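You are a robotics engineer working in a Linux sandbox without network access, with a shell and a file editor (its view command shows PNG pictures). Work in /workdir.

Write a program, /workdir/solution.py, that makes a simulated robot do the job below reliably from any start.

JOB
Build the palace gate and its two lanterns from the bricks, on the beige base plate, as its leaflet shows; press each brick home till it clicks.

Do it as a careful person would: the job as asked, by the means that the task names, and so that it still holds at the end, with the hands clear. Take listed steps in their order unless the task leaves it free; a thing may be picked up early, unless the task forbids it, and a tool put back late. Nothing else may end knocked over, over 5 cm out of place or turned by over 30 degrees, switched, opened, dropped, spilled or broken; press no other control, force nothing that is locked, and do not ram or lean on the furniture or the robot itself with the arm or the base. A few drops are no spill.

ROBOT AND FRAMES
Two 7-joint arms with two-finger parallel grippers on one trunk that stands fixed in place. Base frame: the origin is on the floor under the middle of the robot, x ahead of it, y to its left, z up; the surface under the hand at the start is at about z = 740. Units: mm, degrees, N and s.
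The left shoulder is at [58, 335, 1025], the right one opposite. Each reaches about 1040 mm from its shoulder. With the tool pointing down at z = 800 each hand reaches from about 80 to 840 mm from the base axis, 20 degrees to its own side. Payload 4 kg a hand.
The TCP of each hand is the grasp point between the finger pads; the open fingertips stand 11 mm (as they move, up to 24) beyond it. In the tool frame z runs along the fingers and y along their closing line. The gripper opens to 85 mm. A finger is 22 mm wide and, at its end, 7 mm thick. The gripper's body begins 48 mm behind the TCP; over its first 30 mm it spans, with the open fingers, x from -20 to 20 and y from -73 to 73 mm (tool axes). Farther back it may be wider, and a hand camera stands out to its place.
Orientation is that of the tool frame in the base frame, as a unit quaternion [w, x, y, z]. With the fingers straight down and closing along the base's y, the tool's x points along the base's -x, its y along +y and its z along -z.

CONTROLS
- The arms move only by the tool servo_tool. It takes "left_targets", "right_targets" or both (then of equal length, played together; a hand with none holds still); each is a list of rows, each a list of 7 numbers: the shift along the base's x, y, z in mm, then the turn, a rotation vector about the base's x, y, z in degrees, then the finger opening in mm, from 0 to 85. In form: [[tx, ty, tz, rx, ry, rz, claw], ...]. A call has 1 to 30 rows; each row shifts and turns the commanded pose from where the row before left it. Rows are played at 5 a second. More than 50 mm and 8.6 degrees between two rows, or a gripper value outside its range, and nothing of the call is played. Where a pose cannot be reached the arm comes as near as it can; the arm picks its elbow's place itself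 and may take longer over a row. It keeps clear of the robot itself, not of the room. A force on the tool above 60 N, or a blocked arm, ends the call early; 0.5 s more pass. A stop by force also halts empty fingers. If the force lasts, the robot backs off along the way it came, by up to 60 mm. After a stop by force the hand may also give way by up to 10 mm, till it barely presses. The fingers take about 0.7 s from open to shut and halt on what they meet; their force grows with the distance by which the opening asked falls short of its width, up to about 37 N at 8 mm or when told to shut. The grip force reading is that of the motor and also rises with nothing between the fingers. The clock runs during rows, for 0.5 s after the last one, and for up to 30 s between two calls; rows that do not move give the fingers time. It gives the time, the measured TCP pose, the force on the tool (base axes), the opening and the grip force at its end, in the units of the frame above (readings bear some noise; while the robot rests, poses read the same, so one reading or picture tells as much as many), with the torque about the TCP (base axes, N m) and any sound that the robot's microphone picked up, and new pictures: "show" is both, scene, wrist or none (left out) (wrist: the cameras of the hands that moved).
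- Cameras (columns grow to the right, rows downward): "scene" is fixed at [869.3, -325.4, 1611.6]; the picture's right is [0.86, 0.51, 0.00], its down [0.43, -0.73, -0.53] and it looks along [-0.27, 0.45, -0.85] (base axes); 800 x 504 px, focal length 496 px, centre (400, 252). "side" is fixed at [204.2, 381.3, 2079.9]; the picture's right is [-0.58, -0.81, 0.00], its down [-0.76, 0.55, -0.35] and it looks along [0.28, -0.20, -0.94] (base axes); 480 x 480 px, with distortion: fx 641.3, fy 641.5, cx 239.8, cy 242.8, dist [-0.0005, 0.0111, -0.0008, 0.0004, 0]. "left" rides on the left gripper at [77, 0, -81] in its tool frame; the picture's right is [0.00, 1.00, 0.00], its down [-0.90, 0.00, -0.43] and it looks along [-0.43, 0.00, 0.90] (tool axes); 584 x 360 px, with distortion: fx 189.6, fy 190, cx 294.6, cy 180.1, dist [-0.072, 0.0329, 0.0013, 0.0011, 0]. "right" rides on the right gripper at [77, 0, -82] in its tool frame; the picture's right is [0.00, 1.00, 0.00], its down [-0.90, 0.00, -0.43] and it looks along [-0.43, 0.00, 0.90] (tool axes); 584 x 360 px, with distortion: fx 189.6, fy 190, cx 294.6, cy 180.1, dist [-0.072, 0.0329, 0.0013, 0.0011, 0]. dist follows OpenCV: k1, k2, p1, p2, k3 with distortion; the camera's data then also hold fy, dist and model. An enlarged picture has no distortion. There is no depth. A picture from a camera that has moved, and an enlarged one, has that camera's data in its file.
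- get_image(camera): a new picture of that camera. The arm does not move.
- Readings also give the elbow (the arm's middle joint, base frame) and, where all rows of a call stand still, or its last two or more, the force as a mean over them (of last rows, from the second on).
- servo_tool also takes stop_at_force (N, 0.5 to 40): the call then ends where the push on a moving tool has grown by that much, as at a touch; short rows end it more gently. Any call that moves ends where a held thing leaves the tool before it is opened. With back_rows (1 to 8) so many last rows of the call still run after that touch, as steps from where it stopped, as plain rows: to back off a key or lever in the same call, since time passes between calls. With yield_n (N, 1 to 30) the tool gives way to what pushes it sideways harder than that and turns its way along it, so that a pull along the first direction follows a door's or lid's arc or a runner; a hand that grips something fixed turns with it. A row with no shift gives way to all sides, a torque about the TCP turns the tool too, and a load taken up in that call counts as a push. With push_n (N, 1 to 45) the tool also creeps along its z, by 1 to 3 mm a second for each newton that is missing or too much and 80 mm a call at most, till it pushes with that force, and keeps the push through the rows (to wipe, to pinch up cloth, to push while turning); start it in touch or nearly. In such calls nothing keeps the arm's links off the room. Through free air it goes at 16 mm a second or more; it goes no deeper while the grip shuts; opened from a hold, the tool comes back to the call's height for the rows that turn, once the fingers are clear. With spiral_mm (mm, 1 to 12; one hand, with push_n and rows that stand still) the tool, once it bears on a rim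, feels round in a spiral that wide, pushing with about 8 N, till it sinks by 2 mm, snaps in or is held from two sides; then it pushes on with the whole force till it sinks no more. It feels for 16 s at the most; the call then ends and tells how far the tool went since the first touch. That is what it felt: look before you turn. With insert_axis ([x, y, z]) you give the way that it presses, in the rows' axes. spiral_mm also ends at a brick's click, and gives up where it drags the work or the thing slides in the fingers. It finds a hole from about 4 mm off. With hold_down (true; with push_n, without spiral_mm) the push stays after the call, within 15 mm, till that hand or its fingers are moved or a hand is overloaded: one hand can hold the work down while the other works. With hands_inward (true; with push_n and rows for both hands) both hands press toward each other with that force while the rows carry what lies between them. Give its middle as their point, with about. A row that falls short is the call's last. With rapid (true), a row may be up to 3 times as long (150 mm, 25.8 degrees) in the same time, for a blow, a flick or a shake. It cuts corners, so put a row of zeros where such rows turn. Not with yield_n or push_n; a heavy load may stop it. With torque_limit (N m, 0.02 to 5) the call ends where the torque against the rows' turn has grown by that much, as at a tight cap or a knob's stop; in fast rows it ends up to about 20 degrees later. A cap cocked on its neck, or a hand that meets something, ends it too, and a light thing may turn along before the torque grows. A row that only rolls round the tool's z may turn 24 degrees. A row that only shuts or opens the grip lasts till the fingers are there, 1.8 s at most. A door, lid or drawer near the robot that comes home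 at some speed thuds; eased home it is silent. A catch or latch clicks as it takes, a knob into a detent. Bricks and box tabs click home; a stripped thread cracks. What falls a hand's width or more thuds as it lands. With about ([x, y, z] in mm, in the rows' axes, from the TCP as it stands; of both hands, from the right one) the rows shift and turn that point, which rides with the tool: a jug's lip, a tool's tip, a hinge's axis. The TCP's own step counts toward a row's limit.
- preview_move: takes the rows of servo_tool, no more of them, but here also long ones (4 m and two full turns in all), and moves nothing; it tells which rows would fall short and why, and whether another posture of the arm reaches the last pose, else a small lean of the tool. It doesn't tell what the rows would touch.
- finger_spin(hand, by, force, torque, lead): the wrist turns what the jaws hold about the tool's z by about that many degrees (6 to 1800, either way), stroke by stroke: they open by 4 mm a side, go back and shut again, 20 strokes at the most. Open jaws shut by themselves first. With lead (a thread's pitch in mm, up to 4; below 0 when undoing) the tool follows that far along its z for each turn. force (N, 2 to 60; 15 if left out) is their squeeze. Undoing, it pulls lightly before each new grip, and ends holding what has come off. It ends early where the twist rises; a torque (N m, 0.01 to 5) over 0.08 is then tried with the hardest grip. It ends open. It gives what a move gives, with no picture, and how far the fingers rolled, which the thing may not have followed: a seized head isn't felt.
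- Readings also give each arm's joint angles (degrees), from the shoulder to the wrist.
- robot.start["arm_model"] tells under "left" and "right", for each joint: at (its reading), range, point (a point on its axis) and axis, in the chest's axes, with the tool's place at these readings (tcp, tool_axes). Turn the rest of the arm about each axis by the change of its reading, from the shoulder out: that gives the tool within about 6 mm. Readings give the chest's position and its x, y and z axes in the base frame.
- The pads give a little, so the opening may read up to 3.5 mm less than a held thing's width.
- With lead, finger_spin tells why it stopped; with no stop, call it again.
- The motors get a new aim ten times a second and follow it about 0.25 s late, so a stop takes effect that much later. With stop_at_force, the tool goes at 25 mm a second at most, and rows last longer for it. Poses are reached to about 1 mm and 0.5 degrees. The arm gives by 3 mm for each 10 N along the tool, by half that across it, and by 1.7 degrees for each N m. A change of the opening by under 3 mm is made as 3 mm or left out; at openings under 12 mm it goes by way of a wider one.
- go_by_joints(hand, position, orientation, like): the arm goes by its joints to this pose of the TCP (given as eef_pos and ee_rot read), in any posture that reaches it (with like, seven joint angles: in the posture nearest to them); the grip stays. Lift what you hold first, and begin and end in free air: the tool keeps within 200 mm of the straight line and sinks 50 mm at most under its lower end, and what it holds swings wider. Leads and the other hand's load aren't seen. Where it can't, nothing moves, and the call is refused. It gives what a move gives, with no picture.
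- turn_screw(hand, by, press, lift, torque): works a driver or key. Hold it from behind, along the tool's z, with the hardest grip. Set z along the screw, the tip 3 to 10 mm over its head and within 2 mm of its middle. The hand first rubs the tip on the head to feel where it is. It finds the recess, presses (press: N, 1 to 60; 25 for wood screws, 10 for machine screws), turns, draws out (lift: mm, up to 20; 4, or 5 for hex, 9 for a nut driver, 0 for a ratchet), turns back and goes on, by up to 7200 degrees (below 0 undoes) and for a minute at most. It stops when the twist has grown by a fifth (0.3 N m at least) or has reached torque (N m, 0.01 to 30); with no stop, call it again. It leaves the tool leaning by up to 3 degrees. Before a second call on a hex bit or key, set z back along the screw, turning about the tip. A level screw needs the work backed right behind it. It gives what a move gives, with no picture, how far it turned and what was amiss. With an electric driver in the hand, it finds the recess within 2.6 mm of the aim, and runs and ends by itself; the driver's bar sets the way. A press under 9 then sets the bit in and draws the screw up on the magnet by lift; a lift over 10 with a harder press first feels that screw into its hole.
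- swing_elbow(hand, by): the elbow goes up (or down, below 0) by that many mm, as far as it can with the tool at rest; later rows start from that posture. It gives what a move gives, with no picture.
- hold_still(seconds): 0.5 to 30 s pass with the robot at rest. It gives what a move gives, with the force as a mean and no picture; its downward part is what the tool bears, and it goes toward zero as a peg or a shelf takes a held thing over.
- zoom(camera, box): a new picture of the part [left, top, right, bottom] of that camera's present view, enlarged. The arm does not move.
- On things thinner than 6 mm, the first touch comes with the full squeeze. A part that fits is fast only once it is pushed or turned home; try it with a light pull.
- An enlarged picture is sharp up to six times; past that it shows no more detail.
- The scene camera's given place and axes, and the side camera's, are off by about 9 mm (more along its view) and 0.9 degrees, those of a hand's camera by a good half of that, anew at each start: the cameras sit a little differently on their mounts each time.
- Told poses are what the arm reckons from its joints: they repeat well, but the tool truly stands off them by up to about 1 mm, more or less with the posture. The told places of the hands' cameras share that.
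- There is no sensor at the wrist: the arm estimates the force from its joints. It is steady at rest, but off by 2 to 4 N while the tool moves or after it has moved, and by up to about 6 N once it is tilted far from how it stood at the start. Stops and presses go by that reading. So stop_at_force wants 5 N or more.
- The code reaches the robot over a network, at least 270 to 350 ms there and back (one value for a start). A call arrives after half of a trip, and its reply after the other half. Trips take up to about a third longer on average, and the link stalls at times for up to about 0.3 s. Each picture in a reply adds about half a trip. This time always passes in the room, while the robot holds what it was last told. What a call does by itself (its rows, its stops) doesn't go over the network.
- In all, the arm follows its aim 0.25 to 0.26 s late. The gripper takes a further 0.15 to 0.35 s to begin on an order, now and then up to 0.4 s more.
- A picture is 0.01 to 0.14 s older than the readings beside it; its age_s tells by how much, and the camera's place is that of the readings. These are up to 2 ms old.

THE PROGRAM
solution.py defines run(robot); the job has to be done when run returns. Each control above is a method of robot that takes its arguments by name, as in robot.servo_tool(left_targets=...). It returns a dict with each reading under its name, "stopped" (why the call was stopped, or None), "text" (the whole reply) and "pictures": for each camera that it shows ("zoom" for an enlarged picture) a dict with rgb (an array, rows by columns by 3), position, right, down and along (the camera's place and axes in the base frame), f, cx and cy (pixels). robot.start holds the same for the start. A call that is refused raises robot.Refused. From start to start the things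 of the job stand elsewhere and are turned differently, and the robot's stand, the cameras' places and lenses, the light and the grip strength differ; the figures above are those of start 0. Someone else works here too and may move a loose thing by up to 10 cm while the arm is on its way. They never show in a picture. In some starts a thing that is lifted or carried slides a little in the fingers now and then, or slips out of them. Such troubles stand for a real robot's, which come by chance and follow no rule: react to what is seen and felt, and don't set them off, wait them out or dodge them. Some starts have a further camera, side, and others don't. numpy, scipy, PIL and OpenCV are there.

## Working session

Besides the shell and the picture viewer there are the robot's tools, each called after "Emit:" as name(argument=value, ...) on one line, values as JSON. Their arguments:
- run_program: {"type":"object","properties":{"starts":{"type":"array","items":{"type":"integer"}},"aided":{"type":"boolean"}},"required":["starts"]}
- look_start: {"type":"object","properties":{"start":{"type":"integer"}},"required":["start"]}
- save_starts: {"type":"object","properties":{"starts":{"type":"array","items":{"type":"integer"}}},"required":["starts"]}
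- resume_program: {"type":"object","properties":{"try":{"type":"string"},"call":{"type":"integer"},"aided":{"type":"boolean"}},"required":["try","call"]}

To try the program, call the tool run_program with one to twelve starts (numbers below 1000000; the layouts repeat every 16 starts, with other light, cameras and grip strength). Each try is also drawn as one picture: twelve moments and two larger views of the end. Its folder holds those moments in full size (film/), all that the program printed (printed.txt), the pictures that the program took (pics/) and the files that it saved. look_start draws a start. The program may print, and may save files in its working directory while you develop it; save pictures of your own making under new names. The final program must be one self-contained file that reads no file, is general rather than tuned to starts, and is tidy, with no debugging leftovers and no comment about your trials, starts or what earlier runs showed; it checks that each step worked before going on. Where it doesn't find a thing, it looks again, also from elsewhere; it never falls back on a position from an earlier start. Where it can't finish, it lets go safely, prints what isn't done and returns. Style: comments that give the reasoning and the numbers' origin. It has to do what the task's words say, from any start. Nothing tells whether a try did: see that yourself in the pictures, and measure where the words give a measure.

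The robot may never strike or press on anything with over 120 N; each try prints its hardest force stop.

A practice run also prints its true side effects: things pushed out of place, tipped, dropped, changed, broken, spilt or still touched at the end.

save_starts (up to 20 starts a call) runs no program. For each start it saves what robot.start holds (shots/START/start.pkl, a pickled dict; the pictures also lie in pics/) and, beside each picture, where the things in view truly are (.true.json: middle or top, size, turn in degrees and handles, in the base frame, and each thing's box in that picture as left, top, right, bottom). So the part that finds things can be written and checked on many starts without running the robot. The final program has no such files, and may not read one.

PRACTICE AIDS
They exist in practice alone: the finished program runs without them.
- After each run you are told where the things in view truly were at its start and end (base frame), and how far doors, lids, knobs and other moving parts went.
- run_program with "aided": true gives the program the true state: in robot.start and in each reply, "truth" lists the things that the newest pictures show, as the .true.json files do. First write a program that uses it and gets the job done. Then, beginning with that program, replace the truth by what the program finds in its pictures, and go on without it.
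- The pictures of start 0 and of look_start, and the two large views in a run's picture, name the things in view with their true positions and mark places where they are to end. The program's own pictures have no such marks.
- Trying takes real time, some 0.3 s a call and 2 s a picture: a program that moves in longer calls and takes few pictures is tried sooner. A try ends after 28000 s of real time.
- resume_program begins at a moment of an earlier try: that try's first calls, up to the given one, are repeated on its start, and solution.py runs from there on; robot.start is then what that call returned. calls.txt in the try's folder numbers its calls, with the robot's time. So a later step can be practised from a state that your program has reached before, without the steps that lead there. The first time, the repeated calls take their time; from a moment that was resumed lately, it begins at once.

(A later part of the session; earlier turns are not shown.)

View /workdir/v/scene0.png

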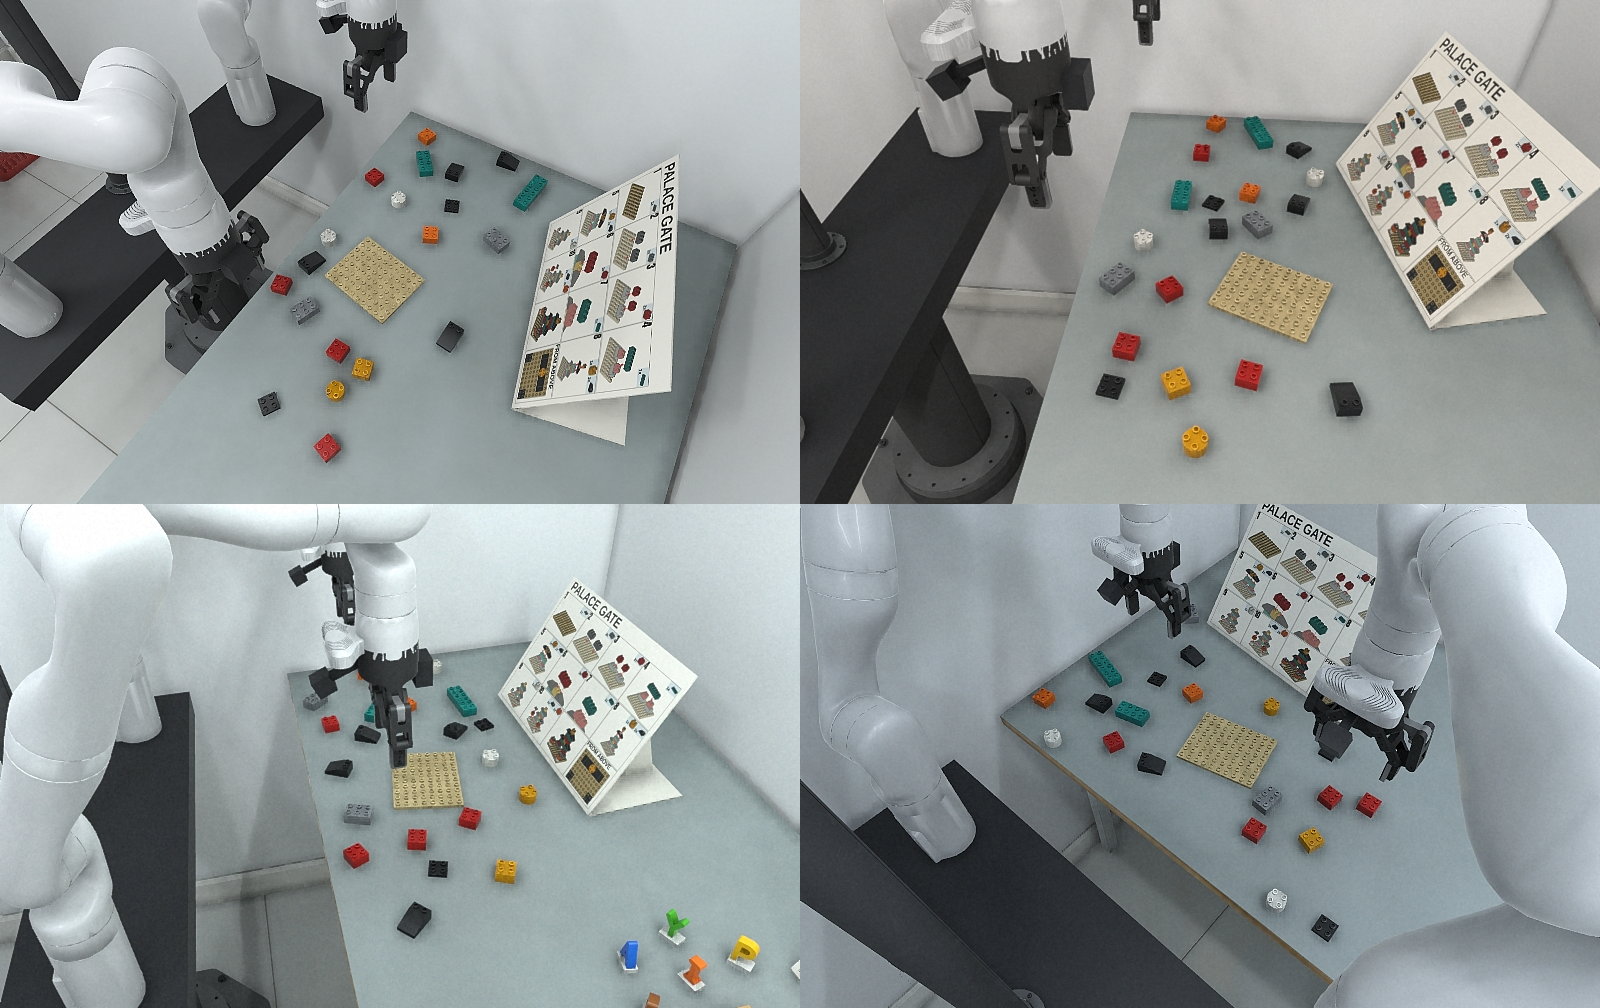

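View /workdir/v/scene1.png

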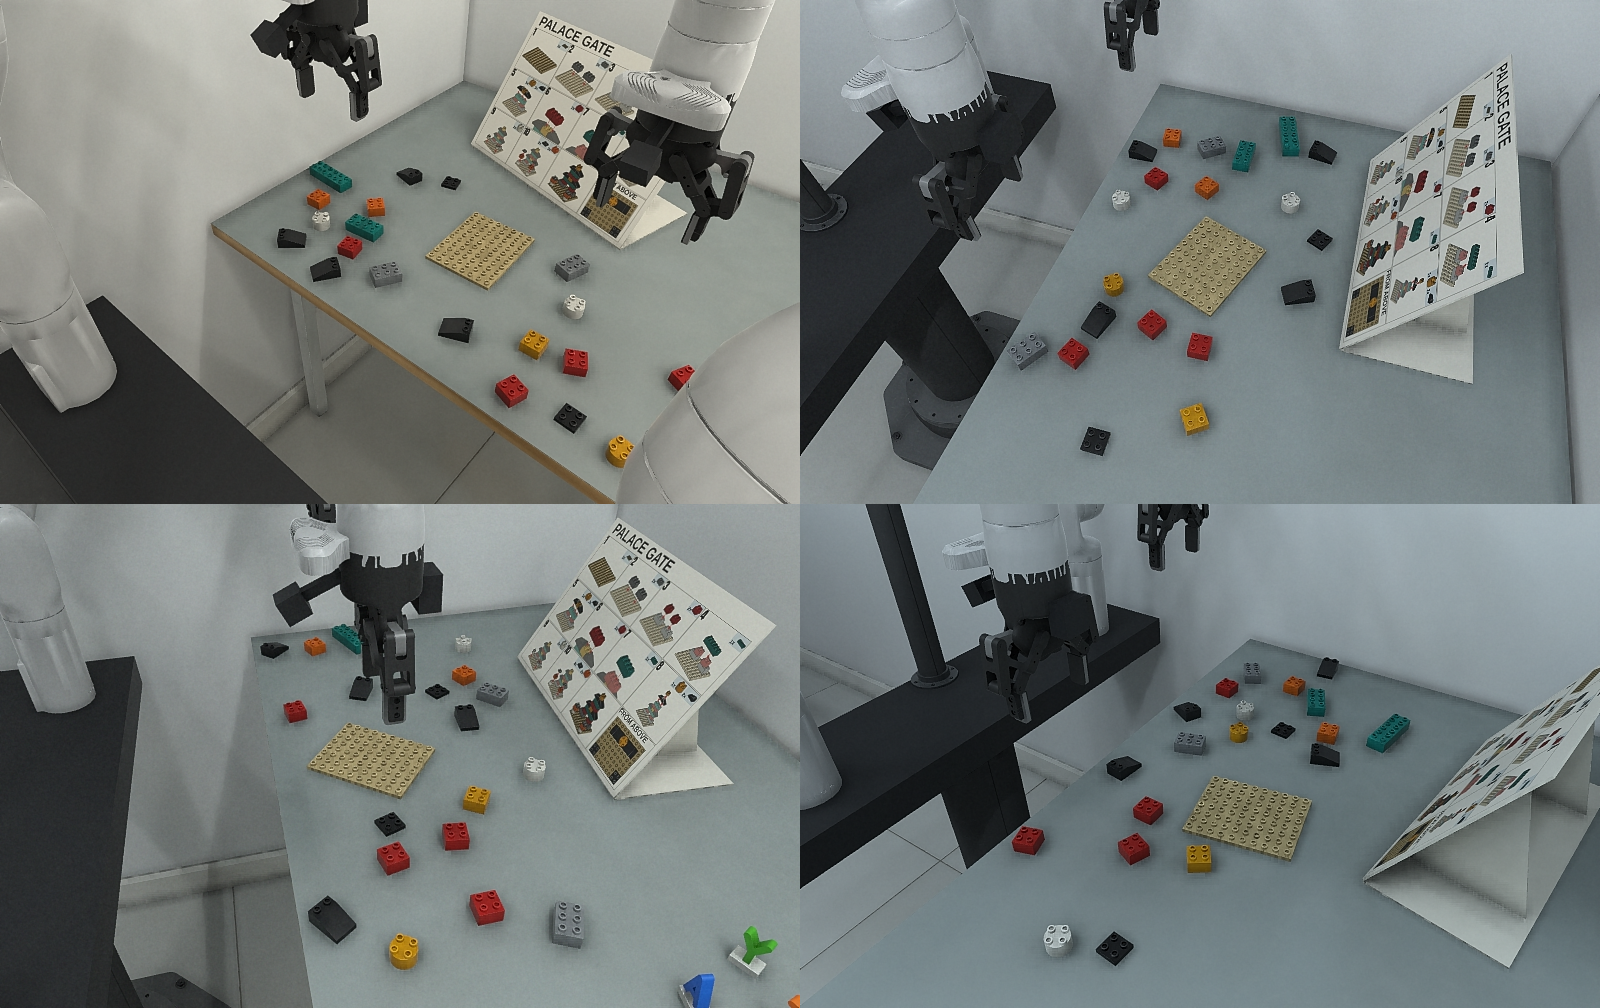

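View /workdir/v/scene2.png

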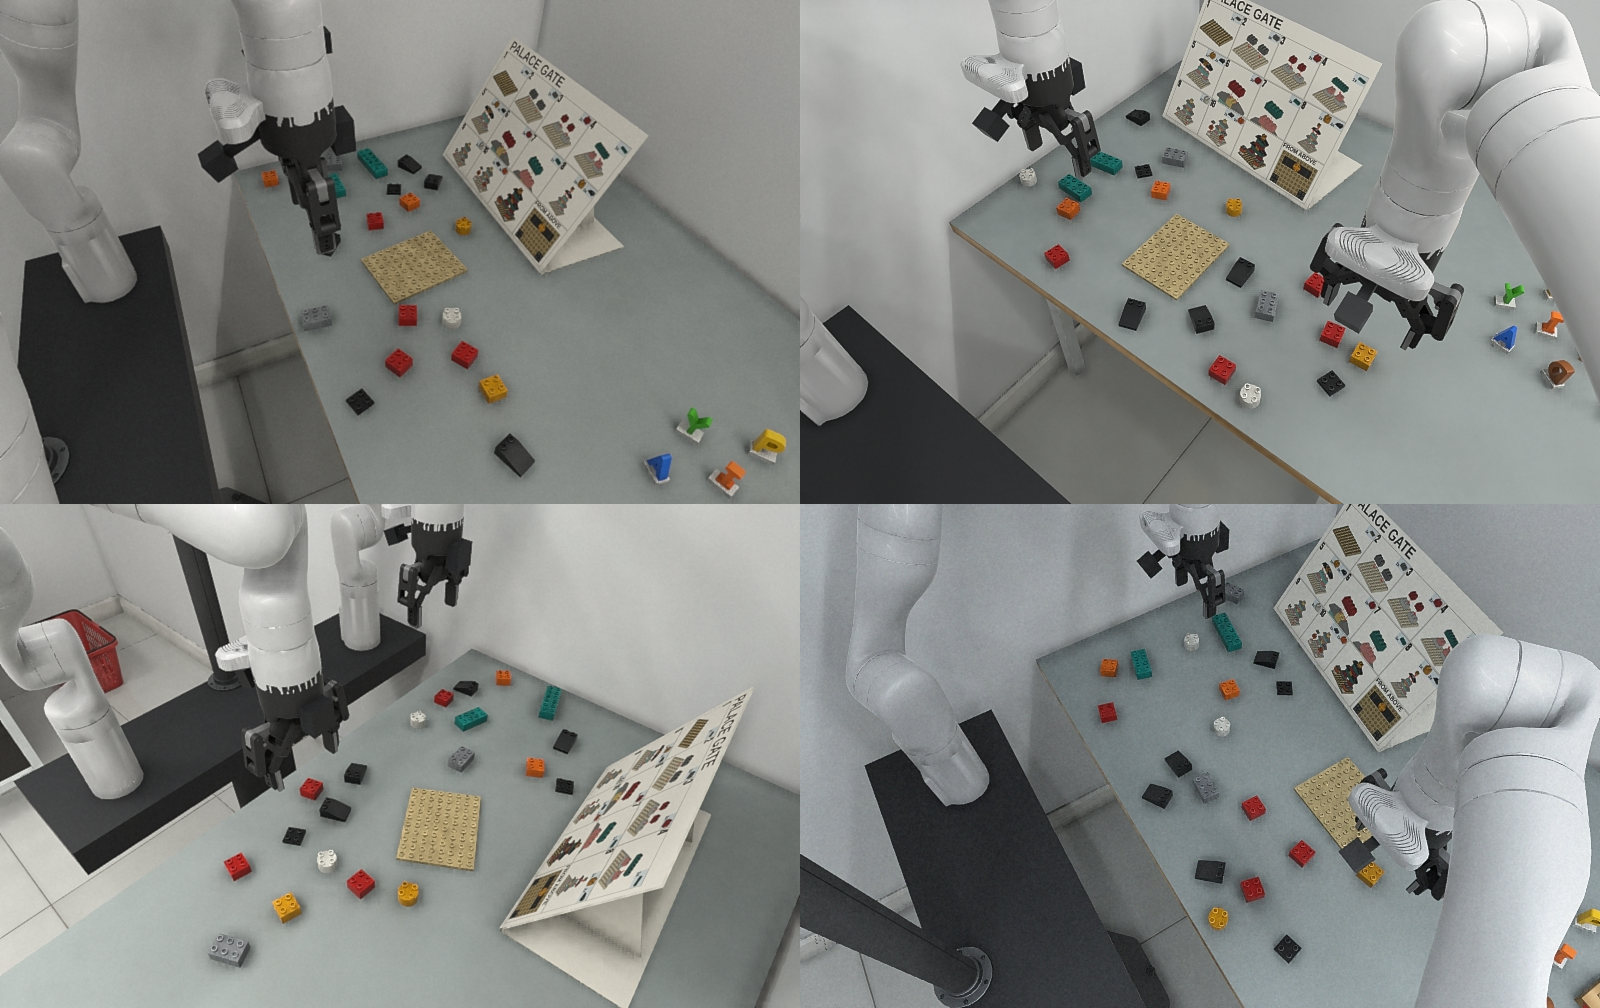

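View /workdir/v/scene3.png

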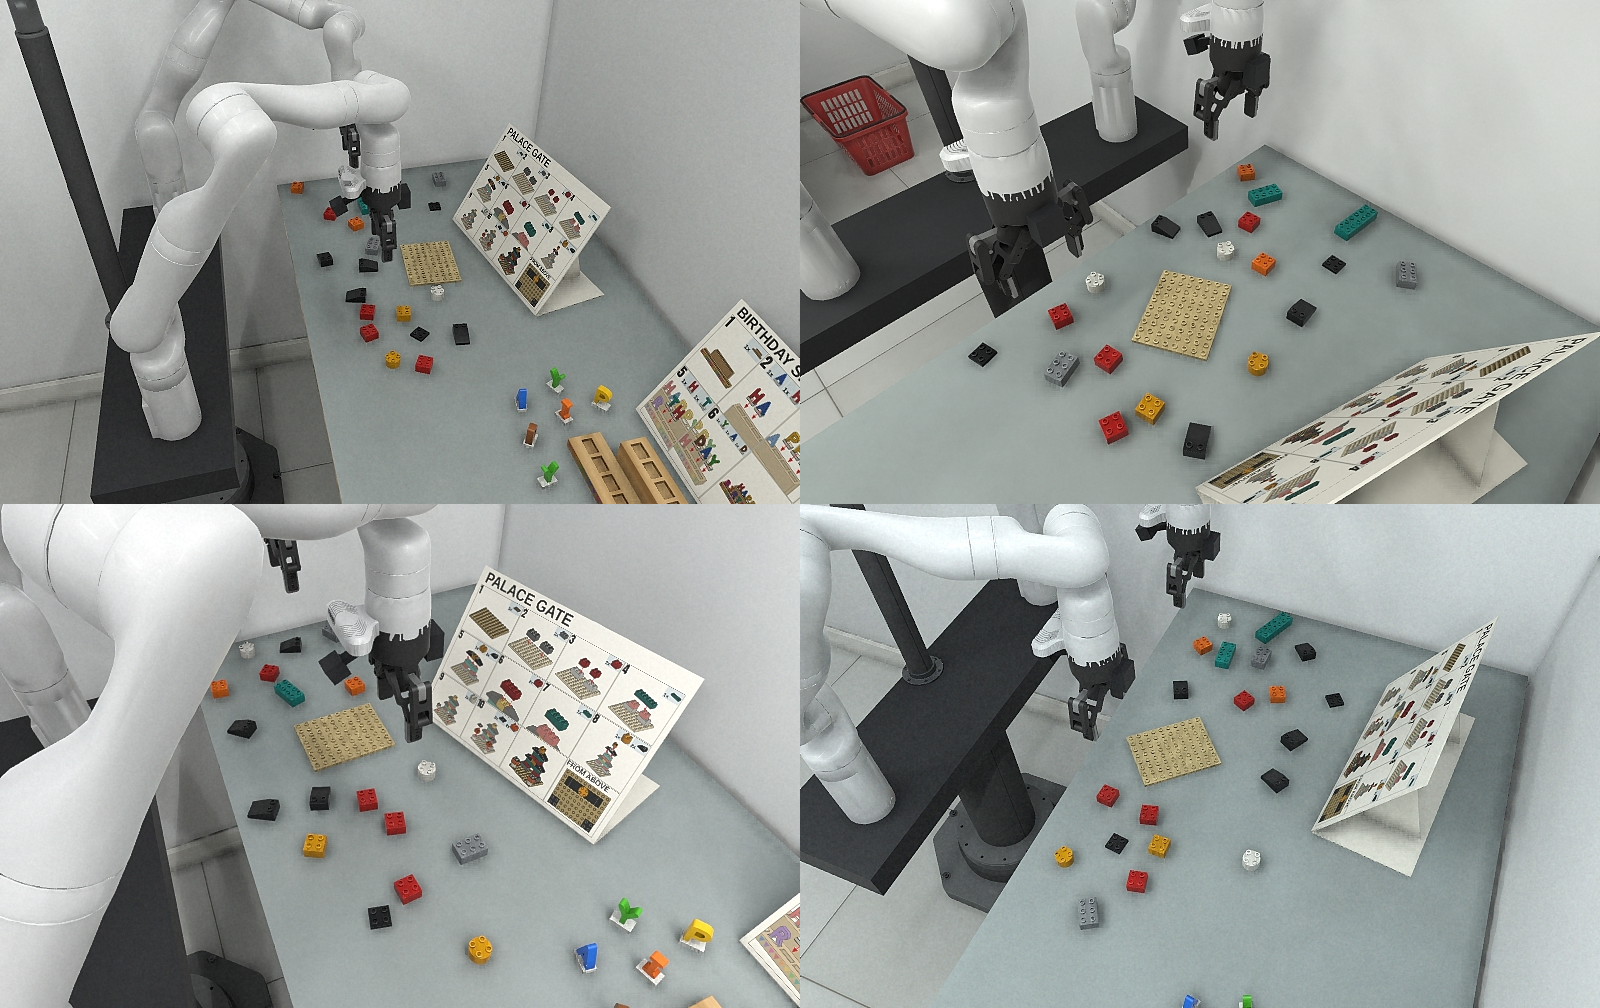

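```bash
cd /workdir; cat > solution.py <<'EOF'
import numpy as np, cv2, time
def run(robot):
    t=time.time()
    for i,box in enumerate([[425,50,715,345],[450,80,600,190],[560,110,710,240],[430,135,580,260],[540,190,680,300],[480,230,640,345]]):
        r=robot.zoom(camera='scene',box=box)
        p=r['pictures']['zoom']
        print(p['rgb'].shape,{k:v for k,v in p.items() if k!='rgb'}, r['time'], time.time()-t)
        print(r['text'])
    r=robot.zoom(camera='left',box=[150,50,400,250])
    p=r['pictures']['zoom']
    print(p['rgb'].shape,{k:v for k,v in p.items() if k!='rgb'}, r['time'], time.time()-t)
    r=robot.zoom(camera='left',box=[250,100,350,200])
    p=r['pictures']['zoom']
    print(p['rgb'].shape,{k:v for k,v in p.items() if k!='rgb'}, r['time'], time.time()-t)
    r=robot.zoom(camera='left',box=[0,0,584,360])
    p=r['pictures']['zoom']
    print(p['rgb'].shape,{k:v for k,v in p.items() if k!='rgb'}, r['time'], time.time()-t)
    print(dir(robot))
EOF
```

```text
(no output)
```

Emit:
run_program(starts=[14], aided=true)

```text
start 14: the program crashed; ended at 1 s after 1 calls; force stops 0; side effects: none; picture: runs/002_start14/film.png
truly, at the start (base frame, mm): beige base plate middle [525.0, 148.0, 745.0], turned 0.0 degrees; grey two-by-three brick middle [617.0, -182.0, 752.0], turned 0.0 degrees; grey two-by-three brick middle [619.0, 470.0, 752.0], turned -66.0 degrees; red two-by-two brick middle [505.0, -22.0, 752.0], turned -102.0 degrees; red two-by-two brick middle [529.0, -87.0, 752.0], turned -106.0 degrees; teal two-by-six brick middle [697.0, 420.0, 752.0], turned 77.0 degrees; black two-by-three sloped brick middle [435.0, 19.0, 752.0], turned 68.0 degrees; yellow two-by-two brick middle [395.0, -76.0,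 752.0], turned -120.0 degrees; black two-by-three sloped brick middle [338.0, 32.0, 752.0], turned 148.0 degrees; red two-by-two brick middle [444.0, 385.0, 752.0], turned 53.0 degrees; red two-by-two brick middle [497.0, -208.0, 752.0], turned -87.0 degrees; teal two-by-four brick middle [464.0, 304.0, 752.0], turned -71.0 degrees; black two-by-three sloped brick middle [513.0, 463.0, 752.0], turned 159.0 degrees; black two-by-three sloped brick middle [350.0, 244.0, 752.0], turned 137.0 degrees; yellow round brick middle [549.0, -335.0, 752.0], turned 94.0 degrees; white round brick middle [420.0, 483.0, 752.0], turned 126.0 degrees
truly, at the end (base frame, mm): beige base plate middle [525.0, 148.0, 745.0], turned 0.0 degrees; grey two-by-three brick middle [617.0, -182.0, 752.0], turned 0.0 degrees; grey two-by-three brick middle [619.0, 470.0, 752.0], turned -66.0 degrees; red two-by-two brick middle [505.0, -22.0, 752.0], turned -102.0 degrees; red two-by-two brick middle [529.0, -87.0, 752.0], turned -106.0 degrees; teal two-by-six brick middle [697.0, 420.0, 752.0], turned 77.0 degrees; black two-by-three sloped brick middle [435.0, 19.0, 752.0], turned 68.0 degrees; yellow two-by-two brick middle [395.0, -76.0, 752.0], turned -120.0 degrees; black two-by-three sloped brick middle [338.0, 32.0, 752.0], turned 148.0 degrees; red two-by-two brick middle [444.0, 385.0, 752.0], turned 53.0 degrees; red two-by-two brick middle [497.0, -208.0, 752.0], turned -87.0 degrees; teal two-by-four brick middle [464.0, 304.0, 752.0], turned -71.0 degrees; black two-by-three sloped brick middle [513.0, 463.0, 752.0], turned 159.0 degrees; black two-by-three sloped brick middle [350.0, 244.0, 752.0], turned 137.0 degrees; yellow round brick middle [549.0, -335.0, 752.0], turned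 94.0 degrees; white round brick middle [420.0, 483.0, 752.0], turned 126.0 degrees
Traceback (most recent call last):
  File "solution.py", line 7, in run
    print(p['rgb'].shape,{k:v for k,v in p.items() if k!='rgb'}, r['time'], time.time()-t)
                                                                 ~^^^^^^^^
KeyError: 'time'
```

```bash
cd /workdir; cat > solution.py <<'EOF'
import numpy as np, cv2, time
def run(robot):
    t=time.time()
    for i,box in enumerate([[425,50,715,345],[450,80,600,190],[560,110,710,240],[430,135,580,260],[540,190,680,300],[480,230,640,345]]):
        r=robot.zoom(camera='scene',box=box)
        p=r['pictures']['zoom']
        print(p['rgb'].shape,{k:v for k,v in p.items() if k!='rgb'}, list(r), time.time()-t)
        print(r['text'])
    for box in [[150,50,400,250],[250,100,350,200],[0,0,584,360]]:
        r=robot.zoom(camera='left',box=box)
        p=r['pictures']['zoom']
        print(p['rgb'].shape,{k:v for k,v in p.items() if k!='rgb'}, time.time()-t)
    print(dir(robot))
    print(len(robot.start['truth']), robot.start['truth'])
EOF
```

```text
(no output)
```

Emit:
run_program(starts=[14], aided=true)

```text
start 14: the program ran to its end; ended at 5 s after 9 calls; force stops 0; side effects: none; picture: runs/003_start14/film.png
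truly, at the start (base frame, mm): beige base plate middle [525.0, 148.0, 745.0], turned 0.0 degrees; grey two-by-three brick middle [617.0, -182.0, 752.0], turned 0.0 degrees; grey two-by-three brick middle [619.0, 470.0, 752.0], turned -66.0 degrees; red two-by-two brick middle [505.0, -22.0, 752.0], turned -102.0 degrees; red two-by-two brick middle [529.0, -87.0, 752.0], turned -106.0 degrees; teal two-by-six brick middle [697.0, 420.0, 752.0], turned 77.0 degrees; black two-by-three sloped brick middle [435.0, 19.0, 752.0], turned 68.0 degrees; yellow two-by-two brick middle [395.0, -76.0, 752.0], turned -120.0 degrees; black two-by-three sloped brick middle [338.0, 32.0, 752.0], turned 148.0 degrees; red two-by-two brick middle [444.0, 385.0, 752.0], turned 53.0 degrees; red two-by-two brick middle [497.0, -208.0, 752.0], turned -87.0 degrees; teal two-by-four brick middle [464.0, 304.0, 752.0], turned -71.0 degrees; black two-by-three sloped brick middle [513.0, 463.0, 752.0], turned 159.0 degrees; black two-by-three sloped brick middle [350.0, 244.0, 752.0], turned 137.0 degrees; yellow round brick middle [549.0, -335.0, 752.0], turned 94.0 degrees; white round brick middle [420.0, 483.0, 752.0], turned 126.0 degrees
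truly, at the end (base frame, mm): beige base plate middle [525.0, 148.0, 745.0], turned 0.0 degrees; grey two-by-three brick middle [617.0, -182.0, 752.0], turned 0.0 degrees; grey two-by-three brick middle [619.0, 470.0, 752.0], turned -66.0 degrees; red two-by-two brick middle [505.0, -22.0, 752.0], turned -102.0 degrees; red two-by-two brick middle [529.0, -87.0, 752.0], turned -106.0 degrees; teal two-by-six brick middle [697.0, 420.0, 752.0], turned 77.0 degrees; black two-by-three sloped brick middle [435.0, 19.0, 752.0], turned 68.0 degrees; yellow two-by-two brick middle [395.0, -76.0, 752.0], turned -120.0 degrees; black two-by-three sloped brick middle [338.0, 32.0, 752.0], turned 148.0 degrees; red two-by-two brick middle [444.0, 385.0, 752.0], turned 53.0 degrees; red two-by-two brick middle [497.0, -208.0, 752.0], turned -87.0 degrees; teal two-by-four brick middle [464.0, 304.0, 752.0], turned -71.0 degrees; black two-by-three sloped brick middle [513.0, 463.0, 752.0], turned 159.0 degrees; black two-by-three sloped brick middle [350.0, 244.0, 752.0], turned 137.0 degrees; yellow round brick middle [549.0, -335.0, 752.0], turned 94.0 degrees; white round brick middle [420.0, 483.0, 752.0], turned 126.0 degrees
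shook__', '__weakref__', '_answer', '_n', 'start']
16 [{'name': 'beige base plate', 'centre': [525.0, 148.0, 745.0], 'size': [160.0, 128.0, 11.0], 'yaw': 0.0, 'tilt': 0, 'foot_top_z': [740.0, 751.0]}, {'name': 'grey two-by-three brick', 'centre': [617.0, -182.0, 752.0], 'size': [48.0, 32.0, 23.0], 'yaw': 0.0, 'tilt': 0, 'foot_top_z': [740.0, 763.0]}, {'name': 'grey two-by-three brick', 'centre': [619.0, 470.0, 752.0], 'size': [48.0, 32.0, 23.0], 'yaw': -66.0, 'tilt': 0, 'foot_top_z': [740.0, 763.0]}, {'name': 'red two-by-two brick', 'centre': [505.0, -22.0, 752.0], 'size': [32.0, 32.0, 23.0], 'yaw': -102.0, 'tilt': 0, 'foot_top_z': [740.0, 763.0]}, {'name': 'red two-by-two brick', 'centre': [529.0, -87.0, 752.0], 'size': [32.0, 32.0, 23.0], 'yaw': -106.0, 'tilt': 0, 'foot_top_z': [740.0, 763.0]}, {'name': 'teal two-by-six brick', 'centre': [697.0, 420.0, 752.0], 'size': [96.0, 32.0, 23.0], 'yaw': 77.0, 'tilt': 0, 'foot_top_z': [740.0, 763.0]}, {'name': 'black two-by-three sloped brick', 'centre': [435.0, 19.0, 752.0], 'size': [48.0, 32.0, 23.0], 'yaw': 68.0, 'tilt': 0, 'foot_top_z': [740.0, 763.0]}, {'name': 'yellow two-by-two brick', 'centre': [395.0, -76.0, 752.0], 'size': [32.0, 32.0, 23.0], 'yaw': -120.0, 'tilt': 0, 'foot_top_z': [740.0, 763.0]}, {'name': 'black two-by-three sloped brick', 'centre': [338.0, 32.0, 752.0], 'size': [48.0, 32.0, 23.0], 'yaw': 148.0, 'tilt': 0, 'foot_top_z': [740.0, 763.0]}, {'name': 'red two-by-two brick', 'centre': [444.0, 385.0, 752.0], 'size': [32.0, 32.0, 23.0], 'yaw': 53.0, 'tilt': 0, 'foot_top_z': [740.0, 763.0]}, {'name': 'red two-by-two brick', 'centre': [497.0, -208.0, 752.0], 'size': [32.0, 32.0, 23.0], 'yaw': -87.0, 'tilt': 0, 'foot_top_z': [740.0, 763.0]}, {'name': 'teal two-by-four brick', 'centre': [464.0, 304.0, 752.0], 'size':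 [64.0, 32.0, 23.0], 'yaw': -71.0, 'tilt': 0, 'foot_top_z': [740.0, 763.0]}, {'name': 'black two-by-three sloped brick', 'centre': [513.0, 463.0, 752.0], 'size': [48.0, 32.0, 23.0], 'yaw': 159.0, 'tilt': 0, 'foot_top_z': [740.0, 763.0]}, {'name': 'black two-by-three sloped brick', 'centre': [350.0, 244.0, 752.0], 'size': [48.0, 32.0, 23.0], 'yaw': 137.0, 'tilt': 0, 'foot_top_z': [740.0, 763.0]}, {'name': 'yellow round brick', 'centre': [549.0, -335.0, 752.0], 'size': [32.0, 32.0, 23.0], 'yaw': 94.0, 'tilt': 0, 'foot_top_z': [740.0, 763.0]}, {'name': 'white round brick', 'centre': [420.0, 483.0, 752.0], 'size': [32.0, 32.0, 23.0], 'yaw': 126.0, 'tilt': 0, 'foot_top_z': [740.0, 763.0]}]
```

```bash
cd /workdir; ls runs/003_start14 runs/003_start14/pics; head -c 5000 runs/003_start14/printed.txt; cat runs/003_start14/calls.txt
```

```text
runs/003_start14:
calls.txt
film
film.png
pics
printed.txt
solution.py

runs/003_start14/pics:
000_left.json
000_left.png
000_right.json
000_right.png
000_scene.json
000_scene.png
000_side.json
000_side.png
001_zoom.json
001_zoom.png
002_zoom.json
002_zoom.png
003_zoom.json
003_zoom.png
004_zoom.json
004_zoom.png
005_zoom.json
005_zoom.png
006_zoom.json
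006_zoom.png
007_zoom.json
007_zoom.png
008_zoom.json
008_zoom.png
009_zoom.json
009_zoom.png
(504, 800, 3) {'position': array([ 320.7, -601.8, 1497. ]), 'right': array([ 0.9136, -0.4066,  0.    ]), 'down': array([-0.2979, -0.6694, -0.6805]), 'along': array([ 0.2767,  0.6218, -0.7327]), 'f': 976.4, 'cx': 116.6, 'cy': 345.1, 'age_s': 0.055} ['stopped', 'text', '1.71 times; it has an f, cx and cy of its own', 'truth', 'pictures'] 1.118379831314087
1.71 times; it has an f, cx and cy of its own
(504, 800, 3) {'position': array([ 320.7, -601.8, 1497. ]), 'right': array([ 0.9136, -0.4066,  0.    ]), 'down': array([-0.2979, -0.6694, -0.6805]), 'along': array([ 0.2767,  0.6218, -0.7327]), 'f': 2618.4, 'cx': -172.7, 'cy': 788.1, 'age_s': 0.071} ['stopped', 'text', '4.58 times; it has an f, cx and cy of its own', 'truth', 'pictures'] 2.158491849899292
4.58 times; it has an f, cx and cy of its own
(504, 800, 3) {'position': array([ 320.7, -601.8, 1497. ]), 'right': array([ 0.9136, -0.4066,  0.    ]), 'down': array([-0.2979, -0.6694, -0.6805]), 'along': array([ 0.2767,  0.6218, -0.7327]), 'f': 2215.6, 'cx': -511.1, 'cy': 550.5, 'age_s': 0.088} ['stopped', 'text', '3.88 times; it has an f, cx and cy of its own', 'truth', 'pictures'] 3.0823538303375244
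3.88 times; it has an f, cx and cy of its own
(504, 800, 3) {'position': array([ 320.7, -601.8, 1497. ]), 'right': array([ 0.9136, -0.4066,  0.    ]), 'down': array([-0.2979, -0.6694, -0.6805]), 'along': array([ 0.2767,  0.6218, -0.7327]), 'f': 2304.2, 'cx': -23.4, 'cy': 471.7, 'age_s': 0.074} ['stopped', 'text', '4.03 times; it has an f, cx and cy of its own', 'truth', 'pictures'] 4.078695297241211
4.03 times; it has an f, cx and cy of its own
(504, 800, 3) {'position': array([ 320.7, -601.8, 1497. ]), 'right': array([ 0.9136, -0.4066,  0.    ]), 'down': array([-0.2979, -0.6694, -0.6805]), 'along': array([ 0.2767,  0.6218, -0.7327]), 'f': 2618.4, 'cx': -562.2, 'cy': 284.1, 'age_s': 0.071} ['stopped', 'text', '4.58 times; it has an f, cx and cy of its own', 'truth', 'pictures'] 4.918145179748535
4.58 times; it has an f, cx and cy of its own
(504, 800, 3) {'position': array([ 320.7, -601.8, 1497. ]), 'right': array([ 0.9136, -0.4066,  0.    ]), 'down': array([-0.2979, -0.6694, -0.6805]), 'along': array([ 0.2767,  0.6218, -0.7327]), 'f': 2504.6, 'cx': -301.2, 'cy': 96.4, 'age_s': 0.077} ['stopped', 'text', '4.38 times; it has an f, cx and cy of its own', 'truth', 'pictures'] 5.934859991073608
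4.38 times; it has an f, cx and cy of its own
(359, 584, 3) {'position': array([ 404.9,  250.6, 1124.5]), 'right': array([-6.0e-04,  1.0e+00, -2.6e-03]), 'down': array([0.9023, 0.0016, 0.4311]), 'along': array([ 0.4311, -0.0021, -0.9023]), 'f': 327.1, 'cx': 328.2, 'cy': 234.5, 'age_s': 0.024} 6.837715148925781
(359, 584, 3) {'position': array([ 404.9,  250.6, 1124.5]), 'right': array([-7.0e-04,  1.0e+00, -2.6e-03]), 'down': array([0.9023, 0.0017, 0.4311]), 'along': array([ 0.4312, -0.0021, -0.9023]), 'f': 671.8, 'cx': 272.6, 'cy': 288.6, 'age_s': 0.02} 7.716829061508179
(359, 584, 3) {'position': array([ 404.9,  250.6, 1124.5]), 'right': array([-7.0e-04,  1.0e+00, -2.7e-03]), 'down': array([0.9023, 0.0017, 0.4311]), 'along': array([ 0.4311, -0.0021, -0.9023]), 'f': 182.3, 'cx': 294.7, 'cy': 180.4, 'age_s': 0.037} 8.574625730514526
['Refused', '__class__', '__delattr__', '__dict__', '__dir__', '__doc__', '__eq__', '__firstlineno__', '__format__', '__ge__', '__getattr__', '__getattribute__', '__getstate__', '__gt__', '__hash__', '__init__', '__init_subclass__', '__le__', '__lt__', '__module__', '__ne__', '__new__', '__reduce__', '__reduce_ex__', '__repr__', '__setattr__', '__sizeof__', '__static_attributes__', '__str__', '__subclasshook__', '__weakref__', '_answer', '_n', 'start']
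16 [{'name': 'beige base plate', 'centre': [525.0, 148.0, 745.0], 'size': [160.0, 128.0, 11.0], 'yaw': 0.0, 'tilt': 0, 'foot_top_z': [740.0, 751.0]}, {'name': 'grey two-by-three brick', 'centre': [617.0, -182.0, 752.0], 'size': [48.0, 32.0, 23.0], 'yaw': 0.0, 'tilt': 0, 'foot_top_z': [740.0, 763.0]}, {'name': 'grey two-by-three brick', 'centre': [619.0, 470.0, 752.0], 'size': [48.0, 32.0, 23.0], 'yaw': -66.0, 'tilt': 0, 'foot_top_z': [740.0, 763.0]}, {'name': 'red two-by-two brick', 'centre': [505.0, -22.0, 752.0], 'size': [32.0, 32.0, 23.0], 'yaw': -102.0, 'tilt': 0, 'foot_top_z': [740.0, 763.0]}, {'name': 'red two-by-two brick', 'centre': [529.0, -87.0, 752.0], 'size': [32.0, 32.0, 23.0], 'yaw': -106.0, 'tilt': 0, 'foot_top_z': [740.0, 763.0]}, {'name': 'teal two-by-six brick', 'centre': [697.0, 420.0, 752.0], 'size': [96.0, 32.0, 23.0], 'yaw': 77.0, 'tilt': 0, 'foot_top_z': [740.0, 763.0]}, {'name': 'black two-by-three sloped brick', 'centre': [435.0, 19.0, 752.0], 'size': [48.0, 32.0, 23.0], 'yaw': 68.0, 'tilt': 0, 'foot_top_z': [740.0, 763.0]}, {'name': 'yellow two-by-two brick', 'centre': [395.0, -76.0, 752.0], 'size': [32.0, 32.0, 23.0], 'yaw': -120.0, 'tilt': 0, 'foot_top_z': [740.0, 763.0]}, {'name': 'black two-by-three sloped brick', 'centre': [338.0, 32.0, 752.0], 'size': [48.0, 32.0, 23.0], '1 0.2 s zoom
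2 0.8 s zoom
3 1.3 s zoom
4 1.8 s zoom
5 2.4 s zoom
6 2.9 s zoom
7 3.5 s zoom
8 4.0 s zoom
9 4.5 s zoom
```

View /workdir/runs/003_start14/pics/001_zoom.png

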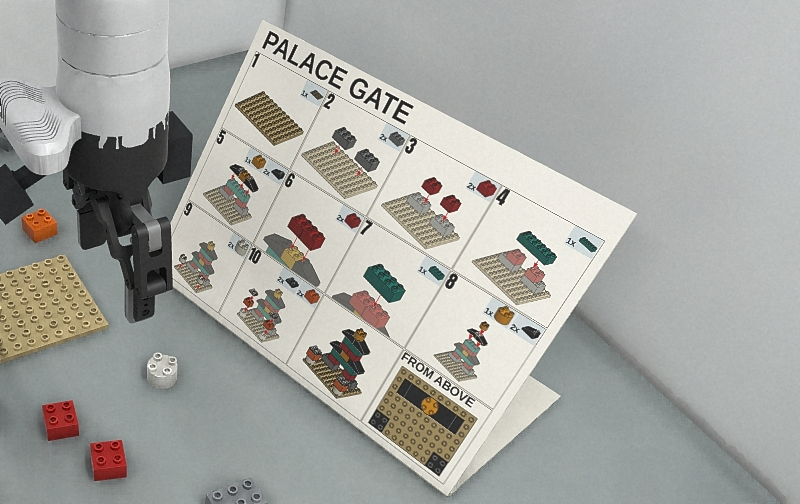

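View /workdir/runs/003_start14/pics/002_zoom.png

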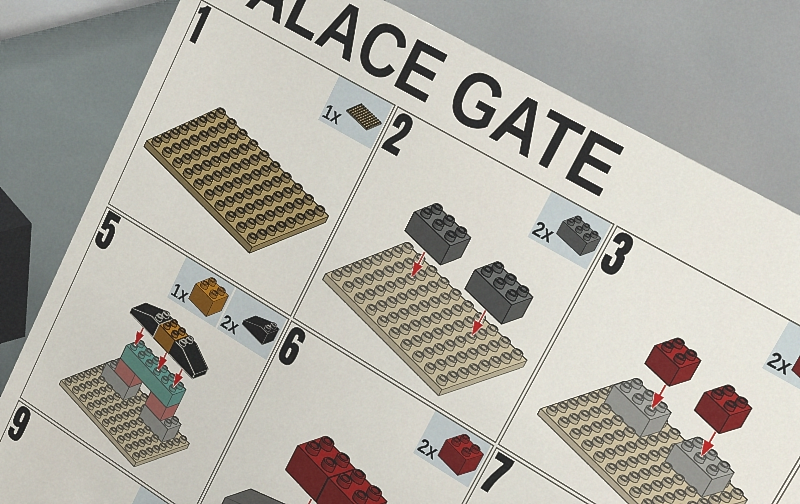

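View /workdir/runs/003_start14/pics/006_zoom.png

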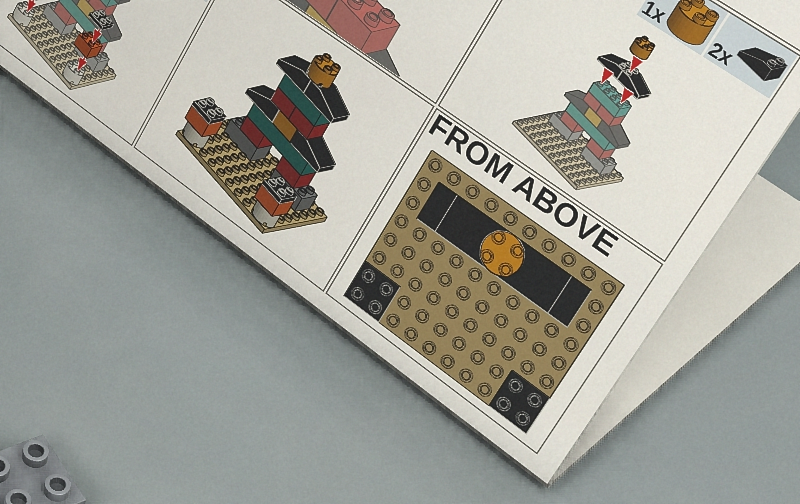

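View /workdir/runs/003_start14/film.png

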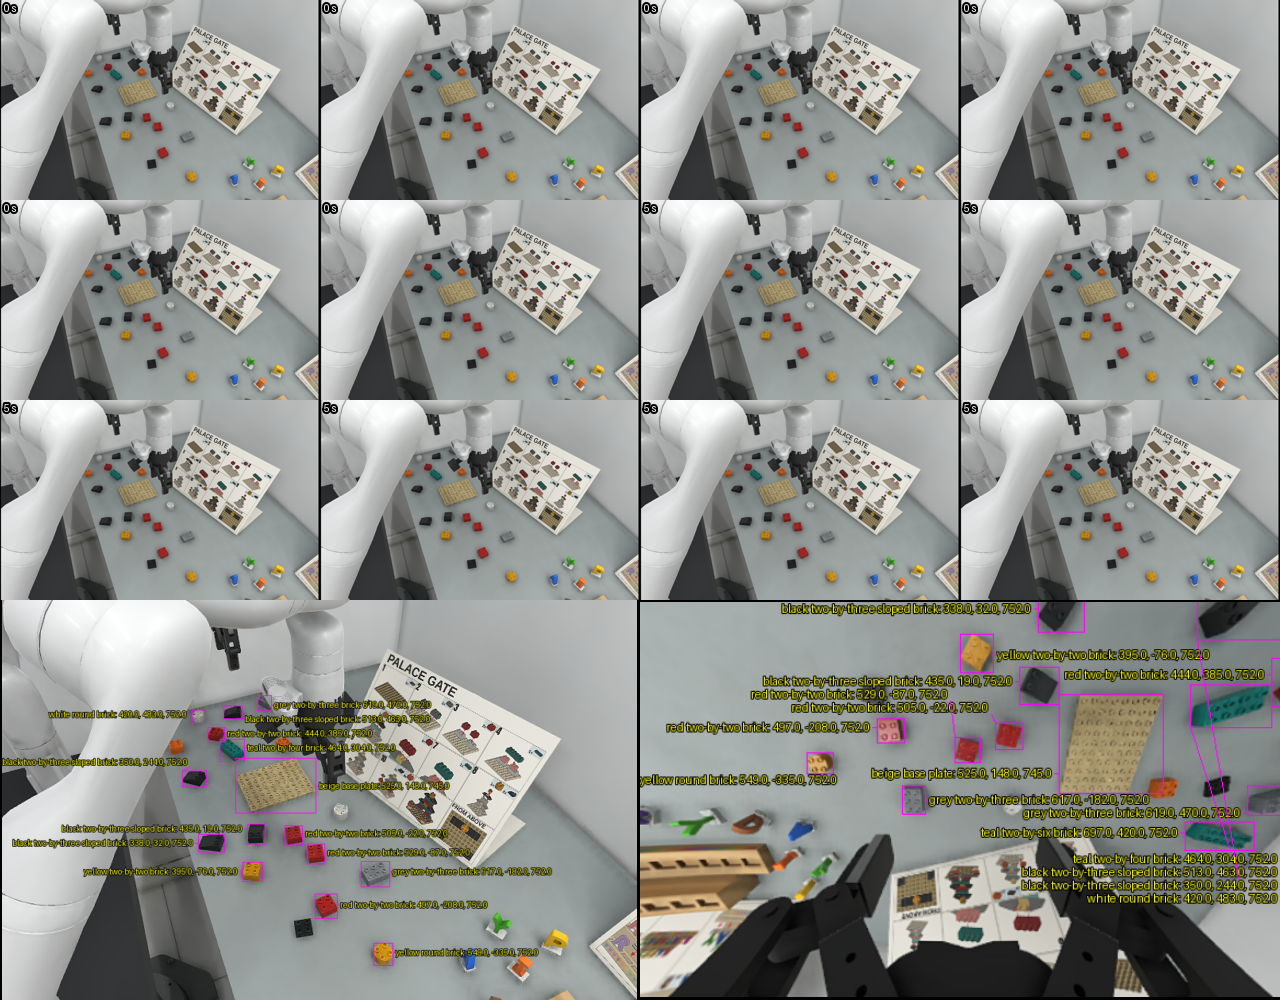

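```bash
cd /workdir; cat > solution.py <<'EOF'
import numpy as np, cv2, time
def run(robot):
    rows=[[-20,-20,10,0,0,0,85]]*8
    r=robot.servo_tool(right_targets=rows)
    print(r['text'])
    for (x,y) in [(490,120),(530,140),(575,162),(625,190),(468,165),(505,185),(550,212),(600,242),(447,205),(485,228),(527,255),(578,288)]:
        r=robot.zoom(camera='scene',box=[x-66,y-42,x+66,y+42])
EOF
```

```text
(no output)
```

Emit:
run_program(starts=[14], aided=true)

```text
start 14: the program ran to its end; ended at 9 s after 13 calls; force stops 0; side effects: none; picture: runs/004_start14/film.png
truly, at the start (base frame, mm): beige base plate middle [525.0, 148.0, 745.0], turned 0.0 degrees; grey two-by-three brick middle [617.0, -182.0, 752.0], turned 0.0 degrees; grey two-by-three brick middle [619.0, 470.0, 752.0], turned -66.0 degrees; red two-by-two brick middle [505.0, -22.0, 752.0], turned -102.0 degrees; red two-by-two brick middle [529.0, -87.0, 752.0], turned -106.0 degrees; teal two-by-six brick middle [697.0, 420.0, 752.0], turned 77.0 degrees; black two-by-three sloped brick middle [435.0, 19.0, 752.0], turned 68.0 degrees; yellow two-by-two brick middle [395.0, -76.0, 752.0], turned -120.0 degrees; black two-by-three sloped brick middle [338.0, 32.0, 752.0], turned 148.0 degrees; red two-by-two brick middle [444.0, 385.0, 752.0], turned 53.0 degrees; red two-by-two brick middle [497.0, -208.0, 752.0], turned -87.0 degrees; teal two-by-four brick middle [464.0, 304.0, 752.0], turned -71.0 degrees; black two-by-three sloped brick middle [513.0, 463.0, 752.0], turned 159.0 degrees; black two-by-three sloped brick middle [350.0, 244.0, 752.0], turned 137.0 degrees; yellow round brick middle [549.0, -335.0, 752.0], turned 94.0 degrees; white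 round brick middle [420.0, 483.0, 752.0], turned 126.0 degrees
truly, at the end (base frame, mm): beige base plate middle [525.0, 148.0, 745.0], turned 0.0 degrees; grey two-by-three brick middle [617.0, -182.0, 752.0], turned 0.0 degrees; grey two-by-three brick middle [619.0, 470.0, 752.0], turned -66.0 degrees; red two-by-two brick middle [505.0, -22.0, 752.0], turned -102.0 degrees; red two-by-two brick middle [529.0, -87.0, 752.0], turned -106.0 degrees; teal two-by-six brick middle [697.0, 420.0, 752.0], turned 77.0 degrees; black two-by-three sloped brick middle [435.0, 19.0, 752.0], turned 68.0 degrees; yellow two-by-two brick middle [395.0, -76.0, 752.0], turned -120.0 degrees; black two-by-three sloped brick middle [338.0, 32.0, 752.0], turned 148.0 degrees; red two-by-two brick middle [444.0, 385.0, 752.0], turned 53.0 degrees; red two-by-two brick middle [497.0, -208.0, 752.0], turned -87.0 degrees; teal two-by-four brick middle [464.0, 304.0, 752.0], turned -71.0 degrees; black two-by-three sloped brick middle [513.0, 463.0, 752.0], turned 159.0 degrees; black two-by-three sloped brick middle [350.0, 244.0, 752.0], turned 137.0 degrees; yellow round brick middle [549.0, -335.0, 752.0], turned 94.0 degrees; white round brick middle [420.0, 483.0, 752.0], turned 126.0 degrees
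time: 2.3
left_eef_pos: [482.4, 250.3, 1042.9]
left_ee_rot: [0.0, -0.001, 1.0, -0.001]
left_force: [0.4, 0.3, -0.3]
left_ft_torque: [-0.02, 0.0, 0.01]
left_opening: 85.3
left_grip_force: 0.0
left_joint angles: [-21.2, 23.6, -47.1, 85.3, 17.3, 78.6, 153.0]
left_elbow: [210.1, 396.0, 1412.0]
right_eef_pos: [374.6, -254.4, 1082.1]
right_ee_rot: [0.003, 0.001, 1.0, 0.001]
right_force: [0.1, 0.1, -0.2]
right_ft_torque: [-0.16, 0.07, -0.11]
right_opening: 85.3
right_grip_force: 0.0
right_joint angles: [-19.5, 3.1, -34.4, 97.3, 1.8, 79.9, 164.7]
right_elbow: [76.0, -342.1, 1444.9]
right joints allow a turn about the tool's z of: [340.0, -10.0]
chest position: [-0.0, 0.1, 1024.9]
chest axes: [[1.0, 0.0, 0.0], [0.0, 1.0, 0.0], [0.0, 0.0, 1.0]]
```

```bash
cd /workdir; cat > leaf.py <<'EOF'
import cv2,json,numpy as np,glob
j=json.load(open('runs/003_start14/pics/001_zoom.json'))
# corners in 001_zoom
c=np.array([[264,19],[637,213],[447,497],[166,283]],float)
n=(c-[j['cx'],j['cy']])/j['f']
W,H=2520,1782
Hn=cv2.getPerspectiveTransform(n.astype('f'),np.array([[0,0],[W,0],[W,H],[0,H]],'f'))
out=np.zeros((H,W,3),np.uint8); best=np.zeros((H,W))
for f in sorted(glob.glob('runs/004_start14/pics/*zoom.png')):
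    j=json.load(open(f[:-3]+'json')); im=cv2.imread(f)
    K=np.array([[1/j['f'],0,-j['cx']/j['f']],[0,1/j['f'],-j['cy']/j['f']],[0,0,1]])
    w=cv2.warpPerspective(im,Hn@K,(W,H),flags=cv2.INTER_CUBIC)
    yy,xx=np.mgrid[:im.shape[0],:im.shape[1]]
    m=cv2.warpPerspective((np.minimum(np.minimum(xx,799-xx),np.minimum(yy,503-yy))+1).astype('f'),Hn@K,(W,H))
    out[m>best]=w[m>best]; best=np.maximum(best,m)
cv2.imwrite('v/leaf.png',out)
cv2.imwrite('v/leafA.png',out[150:1250,:1300]);cv2.imwrite('v/leafB.png',out[150:1250,1220:]);cv2.imwrite('v/leafC.png',out[1200:,:1300]);cv2.imwrite('v/leafD.png',out[1200:,1220:])
EOF
python3 leaf.py
```

```text
(no output)
```

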